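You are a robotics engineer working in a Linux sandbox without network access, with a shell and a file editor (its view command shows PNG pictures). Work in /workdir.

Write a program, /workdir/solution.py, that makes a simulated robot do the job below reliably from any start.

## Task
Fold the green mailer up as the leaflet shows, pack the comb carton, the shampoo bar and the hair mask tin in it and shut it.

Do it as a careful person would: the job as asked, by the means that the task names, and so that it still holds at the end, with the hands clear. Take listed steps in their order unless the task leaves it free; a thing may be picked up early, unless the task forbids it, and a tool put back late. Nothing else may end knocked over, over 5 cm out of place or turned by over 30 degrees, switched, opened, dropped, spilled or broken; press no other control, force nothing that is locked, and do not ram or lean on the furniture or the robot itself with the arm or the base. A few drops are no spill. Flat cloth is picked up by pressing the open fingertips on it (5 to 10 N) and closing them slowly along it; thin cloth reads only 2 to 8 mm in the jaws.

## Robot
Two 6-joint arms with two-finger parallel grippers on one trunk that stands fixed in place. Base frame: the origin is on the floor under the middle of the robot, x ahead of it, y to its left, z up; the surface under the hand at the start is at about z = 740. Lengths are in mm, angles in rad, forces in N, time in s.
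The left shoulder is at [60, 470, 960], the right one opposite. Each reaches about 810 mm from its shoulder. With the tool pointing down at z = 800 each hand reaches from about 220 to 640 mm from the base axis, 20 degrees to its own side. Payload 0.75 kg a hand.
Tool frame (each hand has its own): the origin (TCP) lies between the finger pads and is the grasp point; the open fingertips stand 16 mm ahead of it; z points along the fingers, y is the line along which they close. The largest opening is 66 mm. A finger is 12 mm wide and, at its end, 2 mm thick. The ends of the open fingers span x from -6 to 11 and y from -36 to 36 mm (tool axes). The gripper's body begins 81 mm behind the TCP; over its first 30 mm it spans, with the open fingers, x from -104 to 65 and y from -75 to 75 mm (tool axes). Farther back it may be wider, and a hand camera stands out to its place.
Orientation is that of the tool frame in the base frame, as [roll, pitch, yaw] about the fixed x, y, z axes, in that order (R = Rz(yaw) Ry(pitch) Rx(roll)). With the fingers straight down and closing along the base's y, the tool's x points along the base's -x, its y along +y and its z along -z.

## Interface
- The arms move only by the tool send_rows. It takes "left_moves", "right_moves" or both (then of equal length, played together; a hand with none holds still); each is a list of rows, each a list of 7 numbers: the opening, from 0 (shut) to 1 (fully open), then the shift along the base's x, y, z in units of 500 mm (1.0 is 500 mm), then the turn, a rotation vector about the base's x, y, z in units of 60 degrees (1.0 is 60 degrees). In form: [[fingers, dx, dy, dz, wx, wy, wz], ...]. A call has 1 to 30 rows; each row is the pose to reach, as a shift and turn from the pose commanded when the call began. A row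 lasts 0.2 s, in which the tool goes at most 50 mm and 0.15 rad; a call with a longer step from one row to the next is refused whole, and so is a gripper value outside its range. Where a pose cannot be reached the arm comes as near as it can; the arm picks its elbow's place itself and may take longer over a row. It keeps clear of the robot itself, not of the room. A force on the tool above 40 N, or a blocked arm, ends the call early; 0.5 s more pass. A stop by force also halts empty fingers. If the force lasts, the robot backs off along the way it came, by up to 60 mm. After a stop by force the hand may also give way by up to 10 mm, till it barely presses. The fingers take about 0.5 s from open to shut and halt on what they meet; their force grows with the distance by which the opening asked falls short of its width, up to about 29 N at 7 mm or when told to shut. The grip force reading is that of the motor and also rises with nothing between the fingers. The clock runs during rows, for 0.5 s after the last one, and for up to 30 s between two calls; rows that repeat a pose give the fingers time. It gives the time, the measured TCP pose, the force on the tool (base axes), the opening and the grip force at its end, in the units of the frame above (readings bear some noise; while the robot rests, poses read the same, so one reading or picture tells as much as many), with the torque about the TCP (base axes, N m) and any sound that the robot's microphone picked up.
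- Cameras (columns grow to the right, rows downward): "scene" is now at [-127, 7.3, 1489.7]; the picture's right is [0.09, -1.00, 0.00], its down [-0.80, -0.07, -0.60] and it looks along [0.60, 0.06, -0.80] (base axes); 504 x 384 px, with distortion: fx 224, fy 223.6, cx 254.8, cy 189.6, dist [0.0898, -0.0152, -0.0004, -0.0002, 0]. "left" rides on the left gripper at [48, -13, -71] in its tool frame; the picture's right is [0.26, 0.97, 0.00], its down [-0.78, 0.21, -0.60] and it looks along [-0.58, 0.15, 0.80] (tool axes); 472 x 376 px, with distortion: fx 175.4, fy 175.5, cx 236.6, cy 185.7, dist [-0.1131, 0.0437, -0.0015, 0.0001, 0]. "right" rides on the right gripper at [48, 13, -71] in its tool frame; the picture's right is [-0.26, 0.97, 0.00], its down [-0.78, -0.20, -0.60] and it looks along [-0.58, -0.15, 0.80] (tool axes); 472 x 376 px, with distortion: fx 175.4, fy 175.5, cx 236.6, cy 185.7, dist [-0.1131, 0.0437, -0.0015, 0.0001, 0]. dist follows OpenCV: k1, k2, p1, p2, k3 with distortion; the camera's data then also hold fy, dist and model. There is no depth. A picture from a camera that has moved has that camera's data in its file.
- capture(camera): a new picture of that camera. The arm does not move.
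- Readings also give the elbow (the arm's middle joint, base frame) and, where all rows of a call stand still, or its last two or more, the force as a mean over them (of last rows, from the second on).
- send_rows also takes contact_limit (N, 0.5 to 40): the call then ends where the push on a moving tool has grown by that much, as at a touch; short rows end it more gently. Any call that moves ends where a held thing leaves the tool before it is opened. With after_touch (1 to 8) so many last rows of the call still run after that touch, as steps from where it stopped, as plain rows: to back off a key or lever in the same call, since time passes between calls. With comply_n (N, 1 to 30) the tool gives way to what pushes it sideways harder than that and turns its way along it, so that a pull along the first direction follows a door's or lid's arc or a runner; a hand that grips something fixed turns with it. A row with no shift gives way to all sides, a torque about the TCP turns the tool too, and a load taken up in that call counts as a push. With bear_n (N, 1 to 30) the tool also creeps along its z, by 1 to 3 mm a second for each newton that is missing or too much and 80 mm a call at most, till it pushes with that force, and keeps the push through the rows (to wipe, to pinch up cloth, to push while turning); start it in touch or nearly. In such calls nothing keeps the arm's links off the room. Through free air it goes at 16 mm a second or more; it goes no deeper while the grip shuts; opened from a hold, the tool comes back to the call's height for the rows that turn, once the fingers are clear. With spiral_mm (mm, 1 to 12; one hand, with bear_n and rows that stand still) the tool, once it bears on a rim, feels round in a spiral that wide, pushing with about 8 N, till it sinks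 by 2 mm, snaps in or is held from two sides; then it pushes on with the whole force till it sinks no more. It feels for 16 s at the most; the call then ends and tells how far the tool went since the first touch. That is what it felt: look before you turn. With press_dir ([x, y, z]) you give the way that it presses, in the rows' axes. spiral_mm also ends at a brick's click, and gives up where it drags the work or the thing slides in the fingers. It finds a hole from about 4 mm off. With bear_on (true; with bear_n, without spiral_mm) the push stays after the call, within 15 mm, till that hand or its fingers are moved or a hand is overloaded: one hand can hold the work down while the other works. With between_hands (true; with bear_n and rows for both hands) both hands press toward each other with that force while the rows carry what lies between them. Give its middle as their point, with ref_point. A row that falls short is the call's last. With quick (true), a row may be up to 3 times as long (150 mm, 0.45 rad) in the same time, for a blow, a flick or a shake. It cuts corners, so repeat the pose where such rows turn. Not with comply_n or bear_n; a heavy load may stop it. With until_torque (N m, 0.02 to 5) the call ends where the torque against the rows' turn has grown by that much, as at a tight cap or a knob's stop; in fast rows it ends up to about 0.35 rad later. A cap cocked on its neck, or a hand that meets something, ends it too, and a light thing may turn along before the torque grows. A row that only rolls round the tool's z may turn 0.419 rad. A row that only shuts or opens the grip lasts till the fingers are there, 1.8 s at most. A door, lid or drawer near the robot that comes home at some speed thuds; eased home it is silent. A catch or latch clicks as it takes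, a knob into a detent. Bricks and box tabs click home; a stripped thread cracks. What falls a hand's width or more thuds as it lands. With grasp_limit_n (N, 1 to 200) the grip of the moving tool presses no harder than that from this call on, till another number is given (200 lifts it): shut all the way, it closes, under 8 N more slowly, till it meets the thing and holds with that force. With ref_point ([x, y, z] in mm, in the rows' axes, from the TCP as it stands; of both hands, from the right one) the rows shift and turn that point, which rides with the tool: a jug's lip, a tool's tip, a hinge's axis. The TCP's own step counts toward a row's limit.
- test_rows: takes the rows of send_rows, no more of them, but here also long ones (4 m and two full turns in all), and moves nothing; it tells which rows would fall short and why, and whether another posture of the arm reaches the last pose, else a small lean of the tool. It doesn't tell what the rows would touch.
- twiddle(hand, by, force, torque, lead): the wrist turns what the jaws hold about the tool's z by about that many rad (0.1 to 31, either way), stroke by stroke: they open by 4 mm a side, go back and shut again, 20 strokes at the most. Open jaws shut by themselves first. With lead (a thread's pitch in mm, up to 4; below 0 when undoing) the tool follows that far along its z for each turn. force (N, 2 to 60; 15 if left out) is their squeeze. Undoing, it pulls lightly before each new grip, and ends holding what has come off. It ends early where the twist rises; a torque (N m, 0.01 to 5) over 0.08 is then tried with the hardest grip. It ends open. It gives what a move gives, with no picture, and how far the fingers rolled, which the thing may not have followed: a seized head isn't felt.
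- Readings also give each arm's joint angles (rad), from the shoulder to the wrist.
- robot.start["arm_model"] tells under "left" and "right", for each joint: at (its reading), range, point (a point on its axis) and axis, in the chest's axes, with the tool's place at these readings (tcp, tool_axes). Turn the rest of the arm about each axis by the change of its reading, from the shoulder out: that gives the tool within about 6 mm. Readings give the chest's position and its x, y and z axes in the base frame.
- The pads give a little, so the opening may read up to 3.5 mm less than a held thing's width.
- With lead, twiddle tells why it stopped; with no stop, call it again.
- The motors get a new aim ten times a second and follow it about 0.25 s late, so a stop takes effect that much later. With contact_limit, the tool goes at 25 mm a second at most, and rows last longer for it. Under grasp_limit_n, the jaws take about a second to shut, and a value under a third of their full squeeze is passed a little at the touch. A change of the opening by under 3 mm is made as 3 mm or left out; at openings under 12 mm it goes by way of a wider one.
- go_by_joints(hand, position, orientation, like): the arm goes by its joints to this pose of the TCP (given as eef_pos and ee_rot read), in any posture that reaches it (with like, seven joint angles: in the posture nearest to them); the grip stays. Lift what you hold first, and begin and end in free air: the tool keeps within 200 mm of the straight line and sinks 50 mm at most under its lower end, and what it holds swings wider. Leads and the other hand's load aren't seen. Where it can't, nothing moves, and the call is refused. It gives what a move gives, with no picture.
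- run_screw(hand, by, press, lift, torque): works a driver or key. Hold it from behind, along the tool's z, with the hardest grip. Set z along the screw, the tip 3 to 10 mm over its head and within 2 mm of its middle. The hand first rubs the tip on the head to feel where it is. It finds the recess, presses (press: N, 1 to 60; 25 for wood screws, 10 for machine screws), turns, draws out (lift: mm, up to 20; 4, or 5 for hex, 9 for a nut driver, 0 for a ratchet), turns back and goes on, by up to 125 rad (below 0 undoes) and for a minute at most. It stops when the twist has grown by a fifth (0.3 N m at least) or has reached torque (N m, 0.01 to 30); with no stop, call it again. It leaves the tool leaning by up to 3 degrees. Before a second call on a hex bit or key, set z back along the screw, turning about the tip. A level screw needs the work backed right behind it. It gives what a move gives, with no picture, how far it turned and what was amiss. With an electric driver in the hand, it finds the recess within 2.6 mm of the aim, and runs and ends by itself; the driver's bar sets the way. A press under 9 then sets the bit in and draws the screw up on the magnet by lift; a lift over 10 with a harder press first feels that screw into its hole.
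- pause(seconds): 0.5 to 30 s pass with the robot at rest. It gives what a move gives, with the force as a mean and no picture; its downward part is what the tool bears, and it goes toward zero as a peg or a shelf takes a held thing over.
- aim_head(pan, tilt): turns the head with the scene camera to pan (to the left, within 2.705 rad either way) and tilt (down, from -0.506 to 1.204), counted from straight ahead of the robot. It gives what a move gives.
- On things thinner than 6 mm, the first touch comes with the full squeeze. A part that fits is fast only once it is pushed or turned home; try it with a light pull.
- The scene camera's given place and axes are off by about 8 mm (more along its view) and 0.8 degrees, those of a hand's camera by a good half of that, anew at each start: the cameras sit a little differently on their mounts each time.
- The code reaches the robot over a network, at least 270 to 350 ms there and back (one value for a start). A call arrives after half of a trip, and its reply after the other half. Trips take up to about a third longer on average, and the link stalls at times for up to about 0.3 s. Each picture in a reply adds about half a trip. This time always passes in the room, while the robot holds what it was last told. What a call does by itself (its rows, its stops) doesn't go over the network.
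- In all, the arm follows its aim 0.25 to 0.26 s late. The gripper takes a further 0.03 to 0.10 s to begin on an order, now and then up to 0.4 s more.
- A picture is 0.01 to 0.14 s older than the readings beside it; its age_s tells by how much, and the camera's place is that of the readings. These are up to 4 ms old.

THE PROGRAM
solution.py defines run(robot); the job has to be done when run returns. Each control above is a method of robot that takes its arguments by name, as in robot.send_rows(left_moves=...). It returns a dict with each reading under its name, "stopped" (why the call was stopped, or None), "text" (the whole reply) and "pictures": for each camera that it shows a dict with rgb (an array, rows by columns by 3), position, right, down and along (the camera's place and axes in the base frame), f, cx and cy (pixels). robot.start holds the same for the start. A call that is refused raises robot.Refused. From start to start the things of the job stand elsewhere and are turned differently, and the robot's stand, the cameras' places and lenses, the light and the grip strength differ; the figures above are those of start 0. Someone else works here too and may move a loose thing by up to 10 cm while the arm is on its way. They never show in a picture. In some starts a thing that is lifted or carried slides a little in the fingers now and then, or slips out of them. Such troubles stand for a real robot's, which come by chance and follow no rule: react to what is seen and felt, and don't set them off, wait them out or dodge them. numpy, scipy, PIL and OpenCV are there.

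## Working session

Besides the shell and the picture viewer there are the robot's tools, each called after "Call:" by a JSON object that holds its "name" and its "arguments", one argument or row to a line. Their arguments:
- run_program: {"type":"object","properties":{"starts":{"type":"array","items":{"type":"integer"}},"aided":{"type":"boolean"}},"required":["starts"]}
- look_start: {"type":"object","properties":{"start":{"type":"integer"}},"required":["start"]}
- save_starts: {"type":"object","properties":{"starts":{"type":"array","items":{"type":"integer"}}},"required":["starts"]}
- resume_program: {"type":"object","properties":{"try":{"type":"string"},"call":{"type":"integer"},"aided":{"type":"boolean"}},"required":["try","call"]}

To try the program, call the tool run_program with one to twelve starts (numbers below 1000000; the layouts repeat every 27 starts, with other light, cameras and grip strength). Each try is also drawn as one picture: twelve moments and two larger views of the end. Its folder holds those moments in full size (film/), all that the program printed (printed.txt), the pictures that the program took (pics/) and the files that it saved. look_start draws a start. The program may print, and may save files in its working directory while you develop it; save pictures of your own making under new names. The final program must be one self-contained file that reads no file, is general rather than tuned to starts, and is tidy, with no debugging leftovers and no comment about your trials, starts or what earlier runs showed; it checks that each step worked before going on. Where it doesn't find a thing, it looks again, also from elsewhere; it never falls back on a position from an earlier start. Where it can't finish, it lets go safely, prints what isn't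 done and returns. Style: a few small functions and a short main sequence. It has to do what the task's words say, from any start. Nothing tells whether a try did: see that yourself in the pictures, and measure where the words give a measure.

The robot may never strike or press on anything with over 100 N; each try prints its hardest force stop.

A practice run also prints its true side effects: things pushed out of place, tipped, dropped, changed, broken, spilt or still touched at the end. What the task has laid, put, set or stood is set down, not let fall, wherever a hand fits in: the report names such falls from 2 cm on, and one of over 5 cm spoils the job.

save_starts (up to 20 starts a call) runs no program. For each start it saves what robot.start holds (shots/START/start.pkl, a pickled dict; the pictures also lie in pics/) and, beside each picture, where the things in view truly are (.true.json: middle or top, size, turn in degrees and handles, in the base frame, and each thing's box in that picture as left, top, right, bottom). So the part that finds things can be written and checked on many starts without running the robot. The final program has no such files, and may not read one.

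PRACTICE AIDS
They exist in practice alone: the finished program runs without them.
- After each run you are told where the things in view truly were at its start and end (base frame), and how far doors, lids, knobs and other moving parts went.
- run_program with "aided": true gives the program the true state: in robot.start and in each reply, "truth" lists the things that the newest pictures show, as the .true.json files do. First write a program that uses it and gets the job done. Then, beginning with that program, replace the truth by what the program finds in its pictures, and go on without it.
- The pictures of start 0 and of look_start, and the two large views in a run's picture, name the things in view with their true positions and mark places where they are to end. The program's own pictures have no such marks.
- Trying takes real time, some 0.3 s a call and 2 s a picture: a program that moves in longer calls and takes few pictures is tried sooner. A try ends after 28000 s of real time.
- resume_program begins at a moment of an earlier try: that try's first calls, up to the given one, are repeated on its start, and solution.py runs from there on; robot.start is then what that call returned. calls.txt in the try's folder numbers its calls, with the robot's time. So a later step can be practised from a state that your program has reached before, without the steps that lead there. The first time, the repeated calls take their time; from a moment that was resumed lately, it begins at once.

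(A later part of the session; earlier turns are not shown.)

```bash
cd /workdir && cat src/a_geom.py src/b_arm.py
```

```text
"""Folds the green mailer, packs the three goods in it and shuts it. Lengths are in mm, angles in degrees."""
import re
from contextlib import suppress

import cv2
import numpy as np
from scipy.ndimage import map_coordinates
from scipy.spatial.transform import Rotation

# ---------------------------------------------------------------- geometry

X, Y, Z = np.eye(3)
LEFT, RIGHT = HANDS = ("left", "right")
SIDE = {LEFT: 1, RIGHT: -1}
TABLE, FAR_EDGE = 740.0, 645.0
DOWN = np.diag([-1.0, 1.0, -1.0])


class Failed(Exception):
    """A step did not work and cannot be made good."""


class Stopped(Failed):
    """The robot ended a move early."""


def require(condition, trouble):
    if not condition:
        raise Failed(trouble)


def unit(v):
    v = np.asarray(v, float)
    return v / np.linalg.norm(v)


def turn(vector):
    return cv2.Rodrigues(np.asarray(vector, float))[0]


def rot(axis, degrees):
    return turn(unit(axis) * np.radians(degrees))


def turn_vector(R):
    return Rotation.from_matrix(R).as_rotvec()


def frame(z, x):
    z = unit(z)
    x = unit(np.asarray(x, float) - np.dot(x, z) * z)
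    return np.column_stack([x, np.cross(z, x), z])


def pose(p=(0, 0, 0), R=np.eye(3)):
    T = np.eye(4)
    T[:3, :3], T[:3, 3] = R, p
    return T


def small(v):
    """The pose of a shift (mm) and a turn vector (degrees)."""
    return pose(v[:3], turn(np.radians(v[3:])))


def flat(x, y, yaw):
    return pose([x, y, TABLE], rot(Z, yaw))


def inv(T):
    return pose(-T[:3, :3].T @ T[:3, 3], T[:3, :3].T)


def apply(T, points):
    return np.asarray(points, float) @ T[:3, :3].T + T[:3, 3]


def diff(A, B):
    """Shift (mm) and turn (degrees) from A to B, in their common axes."""
    return np.r_[B[:3, 3] - A[:3, 3], np.degrees(turn_vector(B[:3, :3] @ A[:3, :3].T))]


def local(A, B):
    return diff(np.eye(4), inv(A) @ B)


def slid(T, x, y, yaw):
    return T @ small([x, y, 0, 0, 0, yaw])


def raised(T, height):
    return pose([0, 0, height]) @ T


def apart(A, B):
    """How far two poses are apart, in mm; a degree counts as one."""
    return np.linalg.norm(diff(A, B))


def mix(a, b, u):
    return a + (b - a) * u


def between(A, B, u):
    d = diff(A, B) * u
    return pose(A[:3, 3] + d[:3], turn(np.radians(d[3:])) @ A[:3, :3])


def sin(degrees):
    return np.sin(np.radians(degrees))


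def cos(degrees):
    return np.cos(np.radians(degrees))


def descend(residuals, x, rounds):
    """Gauss-Newton; after the first rounds, residuals far over 3 count less."""
    for i in range(rounds):
        r = residuals(x)
        J = np.column_stack([(residuals(x + e) - r) / 1e-3 for e in np.eye(len(x)) * 1e-3])
        w = 1 / np.hypot(1, r / 3) if i > 1 else np.ones(len(r))
        x = x - np.linalg.solve(J.T @ (J * w[:, None]), J.T @ (w * r))
    return x


# -------------------------------------------------------------- kinematics

LIMITS = np.array([[-3.054, 3.054], [-1.815, 1.222], [0.035, 3.107],
                   [-3.054, 3.054], [-1.833, 2.199], [-3.054, 3.054]])
LINKS = np.array([[0, 0, 0], [59.6, 0, 300], [0, 0, 200], [0, 0, 100], [0, 0, 104.7], [0, 0, 95]])


def shoulder(hand):
    return np.array([60.0, 470.0 * SIDE[hand], 960.0])


def forward(hand, q):
    roll, p, R = -SIDE[hand] * Z, shoulder(hand), np.eye(3)
    for axis, angle, link in zip((roll, Y, Y, roll, Y, roll), q, LINKS):
        R = R @ turn(axis * angle)
        p = p + R @ link
    return pose(p, R)


def inverse(hand, T):
    """Joint angles for a tool pose; beyond its reach the arm is stretched out."""
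    w = T[:3, 3] - 199.7 * T[:3, 2] - shoulder(hand)
    a, b, bend = np.hypot(59.6, 300), 300.0, np.arctan2(59.6, 300)
    d = min(np.linalg.norm(w), a + b - 1e-6)
    pan = np.arctan2(w[1], w[0])
    lift = np.arctan2(np.hypot(*w[:2]), w[2]) - np.arccos((a * a + d * d - b * b) / (2 * a * d)) - bend
    elbow = np.pi - np.arccos((a * a + b * b - d * d) / (2 * a * b)) + bend
    M = (turn(Z * pan) @ turn(Y * (lift + elbow))).T @ T[:3, :3]
    s = -SIDE[hand]
    return np.array([s * pan, lift, elbow, s * np.arctan2(M[1, 2], M[0, 2]),
                     np.arccos(np.clip(M[2, 2], -1, 1)), s * np.arctan2(M[2, 1], -M[2, 0])])


def margin(q):
    """How far (rad) a posture is from the joints' ends, a straight elbow and a straight wrist."""
    return min((q - LIMITS[:, 0]).min(), (LIMITS[:, 1] - q).min(), q[2] - 0.3, q[4] - 0.1)


# ------------------------------------------------------------------ motion

CAMERA = {h: pose([48, -13 * s, -71], frame([-0.576, 0.153 * s, 0.803], [0.256 * s, 0.967, 0]))
          for h, s in SIDE.items()}
ERROR_SPREAD = np.array([1, 1, 1, 4, 2, 3] + [6] * 3 + [0.5] * 3 + [3] * 3 + [0.3] * 3, float)
OPEN = 66.0
STIFFNESS = np.degrees([4500, 4500, 4500, 2000, 2000, 2000])
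TIP = np.array([2.5, 0, 16])
WORK = pose([330, 0, TABLE])


def true_tool(hand, q, errors):
    """Where the tool truly is at read joint angles, given the joint and stand errors."""
    return WORK @ small(errors[6:12]) @ inv(WORK) @ forward(hand, q + np.radians(errors[:6]))


def true_camera(hand, q, errors):
    return true_tool(hand, q, errors) @ CAMERA[hand] @ small(errors[12:])


def sag_and_friction(q):
    """By how much (rad) each joint hangs behind its command, and how wide its dead band is."""
    elbow = 306 * np.sin(q[1] + 0.196)
    load = 0.0078 * elbow + 0.0123 * (elbow + 300 * np.sin(q[1] + q[2]))
    return (np.radians([0, 0.19 * load, 0.27, 0, 0, 0]),
            np.radians([0.15, 0.35 + 0.11 * load, 0.42, 0.15, 0.22, 0.22]))


class Arm:
    """One arm: its calibration, where it is meant to be, and what it was last told."""

    def __init__(self, name, reading):
        self.name = name
        self.errors = np.zeros(18)
        self.read(reading)
        self.aim = self.q.copy()
        self.sent = forward(name, self.q)
        self.opening = OPEN
        self.push = np.zeros(3)

    def read(self, reading):
        axes = Rotation.from_euler("xyz", reading[self.name + "_ee_rot"]).as_matrix()
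        self.q = inverse(self.name, pose(reading[self.name + "_eef_pos"], axes))
        self.gap = reading[self.name + "_finger_gap"]
        self.grip = reading[self.name + "_finger_force"]

    def joints(self, T):
        """The joint readings at which the tool truly stands at T."""
        stand = WORK @ small(self.errors[6:12]) @ inv(WORK)
        return inverse(self.name, inv(stand) @ T) - np.radians(self.errors[:6])

    @property
    def goal(self):
        return true_tool(self.name, self.aim, self.errors)

    def give(self, q, push):
        """By how much the joints have to be led for the fingertips to push with a force."""
        if not push.any():
            return np.zeros(6)
        tips = np.array([apply(forward(self.name, q + e), TIP) for e in np.eye(7, 6) * 1e-4])
        return (tips[:6] - tips[6]) / 1e-4 @ push / STIFFNESS

    def commands(self, start, rows):
        """Poses to command for queued rows: each joint is led by its sag, its friction and the push."""
        at, lead, poses = start, np.zeros(6), []
        for q, _, push in rows:
            sag, friction = sag_and_friction(q)
            q = q + self.give(q, push)
            moving = abs(q - at) > 0.0012
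            lead, at = np.where(moving, np.sign(q - at), lead), np.where(moving, q, at)
            poses.append(forward(self.name, q - sag + lead * friction))
        return poses


class Rig:
    """Both arms. Moves are queued as true tool poses and sent together."""

    def __init__(self, robot):
        self.robot = robot
        self.arms = {h: Arm(h, robot.start) for h in HANDS}
        self.queue, self.origin, self.reply = [], None, robot.start
        self.heard = ""
        self.gains = {camera: white_balance(picture) for camera, picture in robot.start["pictures"].items()}

    def __getitem__(self, hand):
        return self.arms[hand]

    def take(self, reply):
        self.reply = reply
        self.heard += "".join(line for line in reply["text"].splitlines() if line.startswith("heard"))
        for arm in self.arms.values():
            arm.read(reply)

    def place(self, hand, T):
        """Commands a pose outright; rows can only shift what was commanded before. False if it was stopped."""
        try:
            self.take(self.robot.go_by_joints(
                hand=hand, position=T[:3, 3].tolist(), like=self.reply[hand + "_joint angles"],
                orientation=Rotation.from_matrix(T[:3, :3]).as_euler("xyz").tolist()))
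        except self.robot.Refused:
            self[hand].sent = forward(hand, self[hand].q)
            return True
        self[hand].sent = T
        return not self.reply["stopped"]

    def command(self, poses):
        """Commands both hands anew, as is needed after any stop."""
        require(any(all(self.place(hand, poses[hand]) for hand in HANDS) for _ in range(4)), "an arm is blocked")

    def go(self, paths, speed=120, opening=None, push=None, rest=0):
        """Queues a move. A path is a pose, reached straight, or a function of 0..1 that gives poses."""
        if not self.queue:
            self.origin = {h: self[h].aim + self[h].give(self[h].aim, self[h].push) for h in HANDS}
        tracks, cost = {}, np.zeros(24)
        for hand, path in paths.items():
            if not callable(path):
                path = lambda u, A=self[hand].goal, B=path: between(A, B, u)
            poses = [self[hand].goal] + [path(u) for u in np.arange(1, 25) / 24]
            track = np.array([self[hand].aim] + [self[hand].joints(T) for T in poses[1:]])
            if min(map(margin, track[1:])) < -0.08 or abs(np.diff(track, axis=0)).max() > 1:
                raise Failed(f"the {hand} hand cannot reach {poses[-1][:3, 3].round()}")
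            steps = np.array([diff(A, B) for A, B in zip(poses, poses[1:])])
            cost = np.max([cost, np.linalg.norm(steps[:, :3], axis=1) / (0.2 * speed),
                           np.linalg.norm(steps[:, 3:], axis=1) / min(5.0, 0.08 * speed),
                           abs(np.diff(track, axis=0)).max(1) / 0.2], axis=0)
            tracks[hand] = track
        for hand, width in (opening or {}).items():
            self[hand].opening = width
        for hand, force in (push or {}).items():
            self[hand].push = np.array(force, float)
        time = np.r_[0, np.cumsum(cost + 1e-6)]
        for t in np.linspace(0, time[-1], int(time[-1]) + 2)[1:].tolist() + [time[-1]] * rest:
            for hand, track in tracks.items():
                self[hand].aim = np.array([np.interp(t, time, joint) for joint in track.T])
            self.queue.append({h: (self[h].aim, self[h].opening, self[h].push) for h in HANDS})

    def run(self, **options):
        """Sends what is queued."""
        queue, self.queue = self.queue, []
        if not queue:
            return
        poses = {h: self[h].commands(self.origin[h], [row[h] for row in queue]) for h in HANDS}
        rows = [{h: (row[h][1], poses[h][i]) for h in HANDS} for i, row in enumerate(queue)]
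        while rows:
            rows = self.divided(rows)
            rows = rows[self.send(rows[:30], options):]

    def divided(self, rows):
        """The rows, with more of them between those that lie too far apart."""
        result = [{h: (0, self[h].sent) for h in HANDS}]
        for row in rows:
            last = result[-1]
            steps = np.array([diff(last[h][1], row[h][1]) for h in HANDS]).reshape(2, 2, 3)
            parts = int((np.linalg.norm(steps, axis=2) / [48, 8]).max()) + 1
            result += [{h: (row[h][0], between(last[h][1], row[h][1], (k + 1) / parts)) for h in HANDS}
                       for k in range(parts)]
        return result[1:]

    def send(self, rows, options):
        """Sends rows and tells how many of them were done."""
        moves = {h + "_moves": [[row[h][0] / OPEN, *diff(self[h].sent, row[h][1]) / [500, 500, 500, 60, 60, 60]]
                                for row in rows] for h in HANDS}
        self.take(self.robot.send_rows(**moves, **options))
        stop, text = self.reply["stopped"] or "", self.reply["text"]
        if "left the tool" in stop:
            number = re.search(r"row (\d+)", stop)
            done = max(1, int(number[1]) - 1) if number else len(rows)
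            self.command({h: rows[done - 1][h][1] for h in HANDS})
            return done
        for hand in HANDS:
            self[hand].sent = rows[-1][hand][1]
        short = [float(mm) for mm in re.findall(r"short by ([\d.]+) mm", text)]
        if stop or short:
            self.command({h: forward(h, self[h].q - sag_and_friction(self[h].q)[0]) for h in HANDS})
        if stop or max(short, default=0) > 18:
            for arm in (self[h] for h in HANDS if f"{h} hand" in text):
                arm.aim, arm.push = arm.q.copy(), np.zeros(3)
            raise Stopped(stop or "a pose was out of reach")
        return len(rows)

    def squeeze(self, hand, force):
        """Shuts one hand's jaws with no more than a force; that limit stays till another is given."""
        self.run()
        self[hand].opening = 0
        self.take(self.robot.send_rows(**{hand + "_moves": [[0] * 7] * 7}, grasp_limit_n=force))

    def forget(self):
        """Drops what is queued, and leads both hands on from where they are."""
        self.queue = []
        for arm in self.arms.values():
            arm.aim, arm.push = arm.q.copy(), np.zeros(3)
            arm.opening = 0 if arm.grip > 3 else np.clip(arm.gap, 0, OPEN)

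    def settle(self, hand):
        """Lets a free hand come to rest, so that its next move is led from where it truly is."""
        self.go({}, rest=1)
        self.run()
        self[hand].aim = self[hand].q.copy()

    def look(self, camera):
        self.run()
        picture = self.robot.capture(camera=camera)["pictures"][camera]
        return {**picture, "rgb": picture["rgb"] * self.gains[camera]}
```

```bash
cd /workdir && cat src/c_model.py src/c_see.py src/c_track.py src/c_wares.py src/d_cal.py
```

```text
# ------------------------------------------------------------ mailer model
# The mailer's own frame: origin under the middle of its floor, x to its right, y to its lid.

def mirrored(half):
    return half + [(-x, y) for x, y in half[::-1]]


def panel_table():
    """name: (parent, point of the crease, direction in which the panel lies from it, outline)."""
    table = {
        "floor": (None, (0, 0), (0, 1), mirrored([(93, -59), (93, 59)])),
        "front": ("floor", (0, -59), (0, -1), mirrored([(10, -130), (90, -130), (90, -59)])),
        "back": ("floor", (0, 59), (0, 1), mirrored([(90, 59), (90, 130)])),
        "lid": ("back", (0, 130), (0, 1), mirrored([(82, 130), (82, 245)])),
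        "tuck": ("lid", (0, 245), (0, 1), mirrored([(76, 245), (76, 290), (73.6, 299), (67, 305.6), (58, 308)]))}
    ear = [(90, 62.5), (143, 62.5), (143, 111), (118, 126.5), (90, 128)]
    for side, s in (("right", 1), ("left", -1)):
        for name, parent, outline in (
                ("front ear", "front", [(x, -y) for x, y in ear[::-1]]), ("back ear", "back", ear),
                ("outer", "floor", [(93, -60.5), (164, -60.5), (164, 60.5), (93, 60.5)]),
                ("top", side + " outer", [(164, -57), (171, -57), (171, 57), (164, 57)]),
                ("inner", side + " top", [(171, -55), (241, -55), (241, 55), (171, 55)]),
                ("wing", "lid", [(82, 133), (96, 136), (108, 142), (125, 157), (143, 180), (143, 215), (82, 237)])):
            table[f"{side} {name}"] = (parent, (s * outline[0][0], 0), (s, 0), [(s * x, y) for x, y in outline[::s]])
    return table


PANELS = panel_table()


def panel_poses(angles):
    """For each panel, the move from its place in the flat blank to its place at these crease angles."""
    poses = {None: np.eye(4)}
    for name, (parent, point, way, _) in PANELS.items():
        crease = pose([*point, 1.5])
        poses[name] = poses[parent] @ crease @ pose(R=rot([way[1], -way[0], 0], angles.get(name, 0))) @ inv(crease)
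    return poses


# ------------------------------------------------------------------ vision

CARD, WALL = 3.0, 9.0
WOOD = np.array([0.25, 0.33, 4.8])
HALF_OUTLINE = [
    [(10, -130), (90, -130)], [(92, -128), (118, -126.5), (143, -111), (143, -62.5)],
    [(145, -60.5), (164, -60.5)], [(172, -55), (241, -55), (241, -46)], [(241, -17), (241, 17)],
    [(241, 46), (241, 55), (172, 55)], [(164, 60.5), (145, 60.5)],
    [(143, 62.5), (143, 111), (118, 126.5), (98, 128)],
    [(96, 136), (108, 142), (125, 157), (143, 180), (143, 215), (83, 237)],
    [(76, 247), (76, 290), (73.6, 299), (67, 305.6), (58, 308), (0, 308)]]


def outline_points(step=3.0):
    """Points on the flat blank's rim, and the rim's outward normals there."""
    points, normals = [], []
    for line in HALF_OUTLINE:
        for a, b in zip(np.array(line[:-1], float), np.array(line[1:], float)):
            n, d = max(int(np.linalg.norm(b - a) / step), 1), unit(b - a)
            for x, y in a + (np.arange(n)[:, None] + 0.5) / n * (b - a):
                points += [[x, y, CARD], [-x, y, CARD]]
                normals += [[d[1], -d[0], 0], [-d[1], -d[0], 0]]
    return np.array(points), np.array(normals)


RIM, RIM_OUT = outline_points()


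def camera_pose(picture):
    return pose(picture["position"], frame(picture["along"], picture["right"]))


def project(picture, camera, points):
    """Pixels of points, for a camera whose pose is given in the points' frame."""
    p = apply(inv(camera), points)
    depth = np.maximum(p[..., 2], 1e-3)
    x, y = np.clip(p[..., 0] / depth, -9, 9), np.clip(p[..., 1] / depth, -9, 9)
    k1, k2, p1, p2, _ = picture.get("dist", np.zeros(5))
    r = x * x + y * y
    k = 1 + k1 * np.minimum(r, 4) + k2 * np.minimum(r, 4) ** 2
    u = x * k + 2 * p1 * x * y + p2 * (r + 2 * x * x)
    v = y * k + p1 * (r + 2 * y * y) + 2 * p2 * x * y
    return np.stack([u * picture["f"] + picture["cx"], v * picture.get("fy", picture["f"]) + picture["cy"]], -1)


def sample(image, pixels, outside=0.0):
    return map_coordinates(image, [pixels[..., 1], pixels[..., 0]], order=1, cval=outside)


def colours(picture):
    """Redness, yellowness and lightness."""
    r, g, b = np.log(cv2.GaussianBlur(picture["rgb"].astype(np.float32), (0, 0), 0.7) + 8).transpose(2, 0, 1)
    return np.stack([r - g, g - b, g], -1)


def wood_colour(colour):
    wood = colour[((colour > [0.07, 0.2, 4.3]) & (colour < [0.55, 0.6, 9])).all(-1)]
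    return np.median(wood, axis=0) if len(wood) > 300 else WOOD


def white_balance(picture):
    """The gains that take a camera's colour cast off the table's wood."""
    red, yellow, _ = wood_colour(colours(picture)) - WOOD
    return np.exp(1.07 * np.array([-red, 0, yellow]))


def greenness(picture):
    """Above 0.1 on the mailer, under -0.06 on the wood, near 0 on the robot."""
    rgb = cv2.GaussianBlur(picture["rgb"].astype(np.float32), (0, 0), 0.6)
    return (rgb[..., 1] - rgb[..., 0]) / (rgb[..., 1] + rgb[..., 0] + 25)


def rim_score(picture, cameras, inset):
    """For each camera pose (mailer's frame), how much of the rim has green inside and wood outside."""
    signed = cv2.GaussianBlur(np.clip((greenness(picture) - 0.02) * 10, -1, 1), (0, 0), 1.5)
    pairs = RIM[::3] + np.array([-inset, inset])[:, None, None] * RIM_OUT[::3]
    values = sample(signed, np.array([project(picture, C, pairs) for C in cameras]))
    return (np.maximum(values[:, 0], 0) * np.maximum(-values[:, 1], 0)).sum(1)


def grid(*axes):
    return np.stack(np.meshgrid(*axes), -1).reshape(-1, len(axes))


def find_rim(picture, camera, green, reach):
    """The rim points that show near their projections: (points, pixels, normals in the picture)."""
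    pixels = project(picture, camera, RIM)
    along = project(picture, camera, RIM + np.cross(RIM_OUT, Z)) - pixels
    normals = along[:, ::-1] * [1, -1] / (np.linalg.norm(along, axis=1, keepdims=True) + 1e-9)
    normals *= np.sign(np.sum(normals * (project(picture, camera, RIM + RIM_OUT) - pixels), 1, keepdims=True))
    s = np.arange(-reach - 2, reach + 2.01, 0.5)
    g = sample(green, pixels[:, None] + s[:, None] * normals[:, None], np.nan)
    drop = np.nan_to_num(np.where((g[:, :-8] > 0.1) & (g[:, 8:] < -0.05), g[:, 3:-5] - g[:, 5:-3], 0))
    weight = drop * (abs(np.arange(drop.shape[1]) - drop.argmax(1)[:, None]) <= 2)
    found = drop.max(1) > 0.03
    shift = (weight * s[4:-4]).sum(1)[found] / weight.sum(1)[found]
    return RIM[found], pixels[found] + shift[:, None] * normals[found], normals[found]


def fit_blank(picture, camera, reaches=(10, 7, 5, 3, 3)):
    """The camera's pose in the flat blank's frame, a whitening matrix of its error, and the points that fit."""
    green = greenness(picture)
    for reach in reaches:
        points, pixels, normals = find_rim(picture, camera, green, reach)
        off = lambda C: np.sum((project(picture, C, points) - pixels) * normals, 1)
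        for _ in range(3):
            r = off(camera)
            J = np.column_stack([(off(camera @ small(e)) - r) / 0.01 for e in np.eye(6) * 0.01])
            w = 1 / (1 + (5 * r / reach) ** 2)
            H = J.T @ (J * w[:, None]) + np.eye(6) * 0.01
            camera = camera @ small(-np.linalg.solve(H, J.T @ (w * r)))
    spread = np.linalg.inv(H) * 1.2 + np.diag([0.5, 0.5, 0.5, 0.1, 0.1, 0.1]) ** 2
    return camera, np.linalg.cholesky(np.linalg.inv(spread)).T, int((abs(r) < 0.8).sum())


def blank_from_hand(picture, camera, doubt):
    """Fits the blank from a camera pose (blank's frame) whose axes may be off by doubt degrees."""
    for span, count, inset in ((doubt, int(doubt) + 2, 9), (1.5, 4, 6)):
        steps = np.linspace(-span, span, count)
        tried = [camera @ small(np.r_[0, 0, 0, t]) for t in grid(steps, steps, steps)]
        camera = tried[rim_score(picture, tried, inset).argmax()]
    return fit_blank(picture, camera)


# ------------------------------------------- the partly folded mailer's pose

def rays_of(picture, pixels):
    """Unit rays, in the camera's axes, through pixels."""
    if not len(pixels):
        return np.zeros((0, 3))
    K = np.array([[picture["f"], 0, picture["cx"]], [0, picture.get("fy", picture["f"]), picture["cy"]], [0, 0, 1]])
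    flat_rays = cv2.undistortPointsIter(np.array(pixels, float).reshape(-1, 1, 2), K, np.array(picture["dist"], float),
                                        None, None, (cv2.TERM_CRITERIA_COUNT, 20, 0))[:, 0]
    rays = np.c_[flat_rays, np.ones(len(flat_rays))]
    return rays / np.linalg.norm(rays, axis=1, keepdims=True)


def green_border(picture, most=500):
    """The pixels at which the mailer's green meets the table's wood, and the way out of the green there."""
    green = greenness(picture)
    mask = np.uint8(green > 0.03)
    rows, columns = np.nonzero(mask - cv2.erode(mask, cv2.getStructuringElement(cv2.MORPH_CROSS, (3, 3))))
    slope = np.stack(np.gradient(cv2.GaussianBlur(green, (0, 0), 1.3))[::-1], -1)[rows, columns]
    out = -slope / (np.linalg.norm(slope, axis=1, keepdims=True) + 1e-9)
    pixels = np.c_[columns, rows]
    line = lambda steps: pixels[:, None] + np.array(steps)[:, None] * out[:, None]
    g = sample(green, line([-2, 3, 5, 7]), np.nan)
    d = sample(picture["rgb"] @ np.array([-1.0, 1, 0]), line(np.arange(-2, 3.1, 0.5)))
    inside = np.clip((d - d[:, -1:]) / np.maximum(d[:, :1] - d[:, -1:], 1), 0, 1).sum(1) * 0.5 - 2.25
    good = np.flatnonzero((g[:, 0] > 0.1) & (g[:, 1:].max(1) < -0.05))
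    good = good[::len(good) // most + 1]
    return pixels[good] + inside[good, None] * out[good], out[good]


SLOTS = [[(x - 2.4, y - 13), (x + 2.4, y - 13), (x + 2.4, y + 13), (x - 2.4, y + 13)]
         for x in (-85.9, 85.9) for y in (-31.5, 31.5)]
CORNERS = np.array([[[*outline[min(i, len(outline) - 1)], 0, 1] for i in range(10)]
                    for outline in SLOTS + [panel[3] for panel in PANELS.values()]], float)


def beyond(poses, eye, rays):
    """By what angle each ray from eye passes outside each panel; below 0 it meets the panel."""
    poses = poses[[0] * len(SLOTS) + list(range(len(poses)))]
    facing = np.sign(np.einsum("pi,pi->p", eye - poses[:, :3, 3], poses[:, :3, 2]) - CARD / 2)
    corners = CORNERS + np.where(facing > 0, CARD, 0)[:, None, None] * np.array([0, 0, 1, 0])
    corners = np.einsum("pij,pkj->pki", poses[:, :3], corners) - eye
    normals = np.cross(corners, np.roll(corners, -1, 1)) * facing[:, None, None]
    size = np.linalg.norm(normals, axis=2, keepdims=True)
    slots, panels = np.split((normals / (size + 1e-9) @ rays.T - (size < 1e-6)).max(1), [len(SLOTS)])
    panels[0] = np.maximum(panels[0], -slots.min(0))
    return panels


class View:
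    """A picture with the true pose of its camera."""

    def __init__(self, picture, camera):
        self.camera = camera
        border, out = green_border(picture)
        self.rays = rays_of(picture, border)
        self.out = rays_of(picture, border + out) - self.rays
        self.pixel = np.linalg.norm(self.out, axis=1)

    def misses(self, poses, shift=np.zeros(6), step=0.0):
        """By how many pixels the border, moved out by step, lies outside the panels."""
        camera = self.camera @ small(shift)
        rays = self.rays + np.reshape(step, (-1, 1)) * self.out
        return beyond(poses, camera[:3, 3], rays @ camera[:3, :3].T).min(0) / self.pixel


def placed(box, angles):
    poses = panel_poses(angles)
    return box @ np.array([poses[name] for name in PANELS])


def fit_mailer(views, box, angles, doubts):
    """The pose and the crease angles that fit the views, and the share of the border that fits."""
    names = list(doubts)
    scale = np.array([10, 10, 4] + [doubts[name] for name in names])
    n, wobble = len(scale), np.array([0.7] * 3 + [0.2] * 3)

    def state(x):
        dx, dy, yaw, *folds = x[:n] * scale
        return (slid(box, dx, dy, yaw),
                {**angles, **{name: angles.get(name, 0) + fold for name, fold in zip(names, folds)}})

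    x = np.zeros(n + 6 * len(views))
    for width in (16, 16, 12, 8, 8, 5, 3, 2, 1.5, 1.5):
        models = [placed(*state(x + e)) for e in np.eye(n + 1, len(x), -1) * 0.01]
        H, slope, fitting = np.eye(len(x)), x.copy(), []
        for i, view in enumerate(views):
            own = slice(n + 6 * i, n + 6 * i + 6)
            r = view.misses(models[0], x[own] * wobble)
            J = np.zeros((len(r), len(x)))
            J[:, :n] = np.transpose([view.misses(model, x[own] * wobble) - r for model in models[1:]]) / 0.01
            J[:, own] = np.transpose([view.misses(models[0], (x[own] + e) * wobble) - r for e in np.eye(6) * 0.1]) / 0.1
            open_beyond = view.misses(models[0], x[own] * wobble, 4 - np.minimum(r, 0)) > np.maximum(r, 0) + 1
            w = open_beyond / (1 + (r / width) ** 2) ** 2 / (2 + width) ** 2 * (abs(J).max(1, initial=0) < 150)
            H += J.T @ (J * w[:, None])
            slope += J.T @ (w * r)
            fitting += list(open_beyond & (abs(r) < 2))
        x -= np.linalg.solve(H, slope)
    return *state(x), np.mean(fitting or 0)


def inner_points(angles):
    """Points spread over all panels, in the mailer's frame."""
    cells, poses = grid(np.arange(-234, 240, 18.0), np.arange(-127, 308, 18.0), [0]), panel_poses(angles)
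    inside = lambda outline: [cv2.pointPolygonTest(np.float32(outline), (x, y), False) > 0 for x, y, _ in cells]
    return np.vstack([apply(poses[name], cells[inside(panel[3])]) for name, panel in PANELS.items()])


def search_mailer(picture, camera, angles, guess, span, turning):
    """The pose within span (mm) and turning (degrees) of a guess at which the mailer covers most green; or None."""
    green, points = greenness(picture), inner_points(angles)
    signed = cv2.GaussianBlur(np.float32(green > 0.08) - np.float32(green < -0.06), (0, 0), 2)
    best = guess
    for step, reach, turns in ((20, span, turning), (6, 24, 10), (2, 6, 3)):
        shifts = np.arange(-reach, reach + 1, step)
        tried = [slid(best, *move) for move in grid(shifts, shifts, np.arange(-turns, turns + 0.1, step / 2.5))]
        scores = sample(signed, project(picture, camera, np.array([apply(T, points) for T in tried]))).mean(1)
        best = tried[scores.argmax()]
    return best if scores.max() > 0.4 else None


# --------------------------------------------------------------- the goods
# A good's own frame: origin under its middle, x along its length.

COMB, SHAMPOO, TIN = "comb carton", "shampoo bar", "hair mask tin"
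GOODS = {COMB: (110, 42, 16), SHAMPOO: (72, 48, 20), TIN: (56, 56, 18)}
# The least and most redness, yellowness and lightness, beside the table's wood.
COLOURS = {COMB: ([-0.2, 0.33, -1.5], [0.25, 9, 9]), SHAMPOO: ([0.17, -9, -2], [9, -0.17, 9]),
           TIN: ([-0.35, -0.5, -0.45], [-0.1, -0.13, 9]), "wood": ([-0.09, -0.14, -0.7], [0.15, 0.15, 0.4]),
           "glare": ([-0.35, -0.5, 0.3], [9, 9, 9])}


def colour_mask(picture, name):
    colour = colours(picture)
    colour -= wood_colour(colour)
    return np.float32(((colour > COLOURS[name][0]) & (colour < COLOURS[name][1])).all(-1))


def rim_of(name):
    """Points round a good's foot, and the outward normals there."""
    length, width, _ = GOODS[name]
    if name == TIN:
        normals = np.array([rot(Z, angle) @ X for angle in range(0, 360, 10)])
        return normals * (width / 2 - 1), normals
    sides = [(s * n * a / 2 + t * np.cross(Z, n) * b / 2, s * n) for n, a, b in ((X, length, width), (Y, width, length))
             for s in (-1, 1) for t in np.linspace(-0.75, 0.75, 9)]
    return np.array(sides).transpose(1, 0, 2)


def find_good(name, picture, camera, middle=(430, -260), span=(300, 700), foot=TABLE):
    """The pose of a good that stands at the height foot, within span of middle; or None."""
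    mask, (points, normals), height = colour_mask(picture, name), rim_of(name), GOODS[name][2]
    cells = grid(*(np.arange(m - s, m + s, 6.0) for m, s in zip(middle, span)), [foot + height])
    cells = cells[sample(cv2.blur(mask, (5, 5)), project(picture, camera, cells)) > 0.2]
    if not len(cells):
        return None
    if name != TIN:
        mask = np.maximum(mask, 0.85 * colour_mask(picture, "glare"))
    mask = cv2.GaussianBlur(mask, (0, 0), 1)

    def scores(tried, inset):
        axes = Rotation.from_rotvec(np.radians(tried[:, 2:]) * Z).as_matrix().transpose(0, 2, 1)
        rim, out = points @ axes + np.c_[tried[:, :2], 0 * tried[:, 2] + foot][:, None], normals @ axes
        rim[..., 2] += height * ((np.sum(out * (camera[:3, 3] - rim), -1) < 0) | (name == TIN))
        inside, outside = (sample(mask, project(picture, camera, rim + d * out), d > 0) for d in (-inset, inset))
        return np.mean(inside * (1 - outside), axis=1)

    turning = name != TIN
    tried = np.array([[x, y, yaw] for x, y, _ in cells for yaw in range(0, 1 + 170 * turning, 15)])
    best = tried[scores(tried, 7).argmax()]
    for step, inset in ((2, 4), (0.7, 2), (0.3, 1.5)):
        tried = best + step * grid(range(-3, 4), range(-3, 4), np.arange(-3 * turning, 3 * turning + 1) * 1.5)
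        best = tried[scores(tried, inset).argmax()]
    return pose([*best[:2], foot], rot(Z, best[2])) if scores(best[None], 6)[0] > 0.6 else None


# ------------------------------------------------------------- calibration

# Views of the blank: point looked at (mailer's frame), distance, lean outwards, lean aside, roll.
VIEWS = [(0, 40, 300, 5, 0, 0), (0, 0, 210, 25, 30, 30), (0, 60, 200, 25, 25, 100), (0, 100, 230, 25, -5, 150),
         (0, 40, 190, 30, -30, 70), (0, 20, 200, 10, -25, -30), (0, 60, 220, 10, 0, -110)]
HULL = np.array([[0, y, 16] for y in (-36, 36)] + [[-104, y, z] for y in (-25, 25) for z in (-81, -140)]
                + [[x, y, z] for x in (-35, 35) for y in (-75, 75) for z in (-81, -125)] + [[65, 0, -70]])


def leaning(hand, point, out, aside=0, roll=0):
    """Tool axes that lean away from the shoulder by out degrees, as seen from there towards point."""
    x, y = (point - shoulder(hand))[:2]
    return turn(Z * np.arctan2(y, x)) @ rot(Y, -out) @ rot(X, aside) @ DOWN @ rot(Z, roll)


def parked(hand):
    point = np.array([340.0, 340.0 * SIDE[hand], 980.0])
    return pose(point, leaning(hand, point, 10))


def view_pose(arm, target, distance, out, aside, roll, floor=TABLE + 50):
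    """A pose from which the hand's camera has target in the half of its picture that the fingers leave free."""
    for more in range(0, 60, 5):
        R = leaning(arm.name, target, out + more, aside, roll)
        camera = pose(R=R) @ CAMERA[arm.name]
        T = pose(target - apply(camera, distance * unit([0, -0.4, 1])), R)
        hull = apply(T, HULL)
        T[2, 3] += max(0, floor - hull[:, 2].min(), 880 - hull[hull[:, 0] < 215, 2].min(initial=880))
        if margin(arm.joints(T)) > 0.12 and hull[:, 0].max() < 630:
            return T
    return None


def by_joints(arm, T):
    """A path to T that is straight in the joints, but does not dip."""
    a, b, errors, height = arm.aim.copy(), arm.joints(T), arm.errors.copy(), arm.goal[2, 3]

    def way(u):
        tool = true_tool(arm.name, a + u * (b - a), errors)
        tool[2, 3] = max(tool[2, 3], mix(height, T[2, 3], u))
        return tool
    return way


def joints_of(hand, picture):
    return inverse(hand, camera_pose(picture) @ inv(CAMERA[hand]))


class Survey:
    """Finds the arms' errors and the flat blank's pose from the hand cameras' views of the blank."""

    def __init__(self, rig, guess):
        self.rig, self.guess, self.shift, self.views = rig, guess, np.zeros(3), []
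        for hand in HANDS:
            rig[hand].errors = np.zeros(18)

    @property
    def blank(self):
        return slid(self.guess, *self.shift)

    def add(self, hand, picture):
        q = joints_of(hand, picture)
        known = sum(view[0] == hand for view in self.views)
        expected = inv(self.blank) @ true_camera(hand, q, self.rig[hand].errors)
        camera, weights, count = blank_from_hand(picture, expected, (9, 7, 5, 3)[min(known, 3)])
        if count < 130:
            return False
        self.views.append((hand, q, camera, weights))
        self.solve()
        return True

    def solve(self):
        def residuals(x):
            errors, blank = dict(zip(HANDS, x[:36].reshape(2, 18) * ERROR_SPREAD)), slid(self.guess, *x[36:])
            return np.concatenate([x[:36], x[36:] / [12, 12, 1]]
                                  + [W @ local(blank @ C, true_camera(h, q, errors[h])) for h, q, C, W in self.views])

        x = descend(residuals, np.concatenate([self.rig[h].errors / ERROR_SPREAD for h in HANDS] + [self.shift]), 4)
        for hand, errors in zip(HANDS, x[:36].reshape(2, 18)):
            self.rig[hand].errors = errors * ERROR_SPREAD
        self.shift = x[36:]

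    def look_round(self, hand):
        """Tells whether enough of the views showed the blank."""
        arm, s, good = self.rig[hand], SIDE[hand], 0
        for x, y, distance, out, aside, roll in VIEWS:
            T = view_pose(arm, apply(self.blank, [x, y, 0]), distance, out, aside * s, roll * s)
            if T is not None:
                self.rig.go({hand: by_joints(arm, T)}, speed=200, rest=1)
                good += self.add(hand, self.rig.look(hand))
        self.rig.go({hand: by_joints(arm, parked(hand))}, speed=200)
        return good >= 4


def blank_in_scene(rig):
    """The flat blank's pose as the head's camera has it; the head turns if it has to."""
    for pan in (None, -0.5, 0.2):
        if pan is not None:
            rig.robot.aim_head(pan=pan, tilt=0.9)
        picture = rig.look("scene")
        blank = search_mailer(picture, camera_pose(picture), {}, flat(340, -130, -90), 220, 64)
        if blank is not None:
            return blank
    raise Failed("the flat mailer was not found")


def calibrate(rig):
    """Calibrates the arms. Gives the blank's pose and the correction for the head's camera."""
    rig.command({hand: parked(hand) for hand in HANDS})
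    rig.forget()
    rig.robot.aim_head(pan=-0.22, tilt=0.9)
    after = blank_in_scene(rig)
    for _ in range(3):
        survey = Survey(rig, after)
        seen = survey.look_round(RIGHT) and survey.look_round(LEFT)
        after = blank_in_scene(rig)
        if seen and apart(after, survey.guess) < 7:
            return survey.blank, survey.blank @ inv(after)
    raise Failed("the hands' cameras could not be calibrated on the flat mailer")
```

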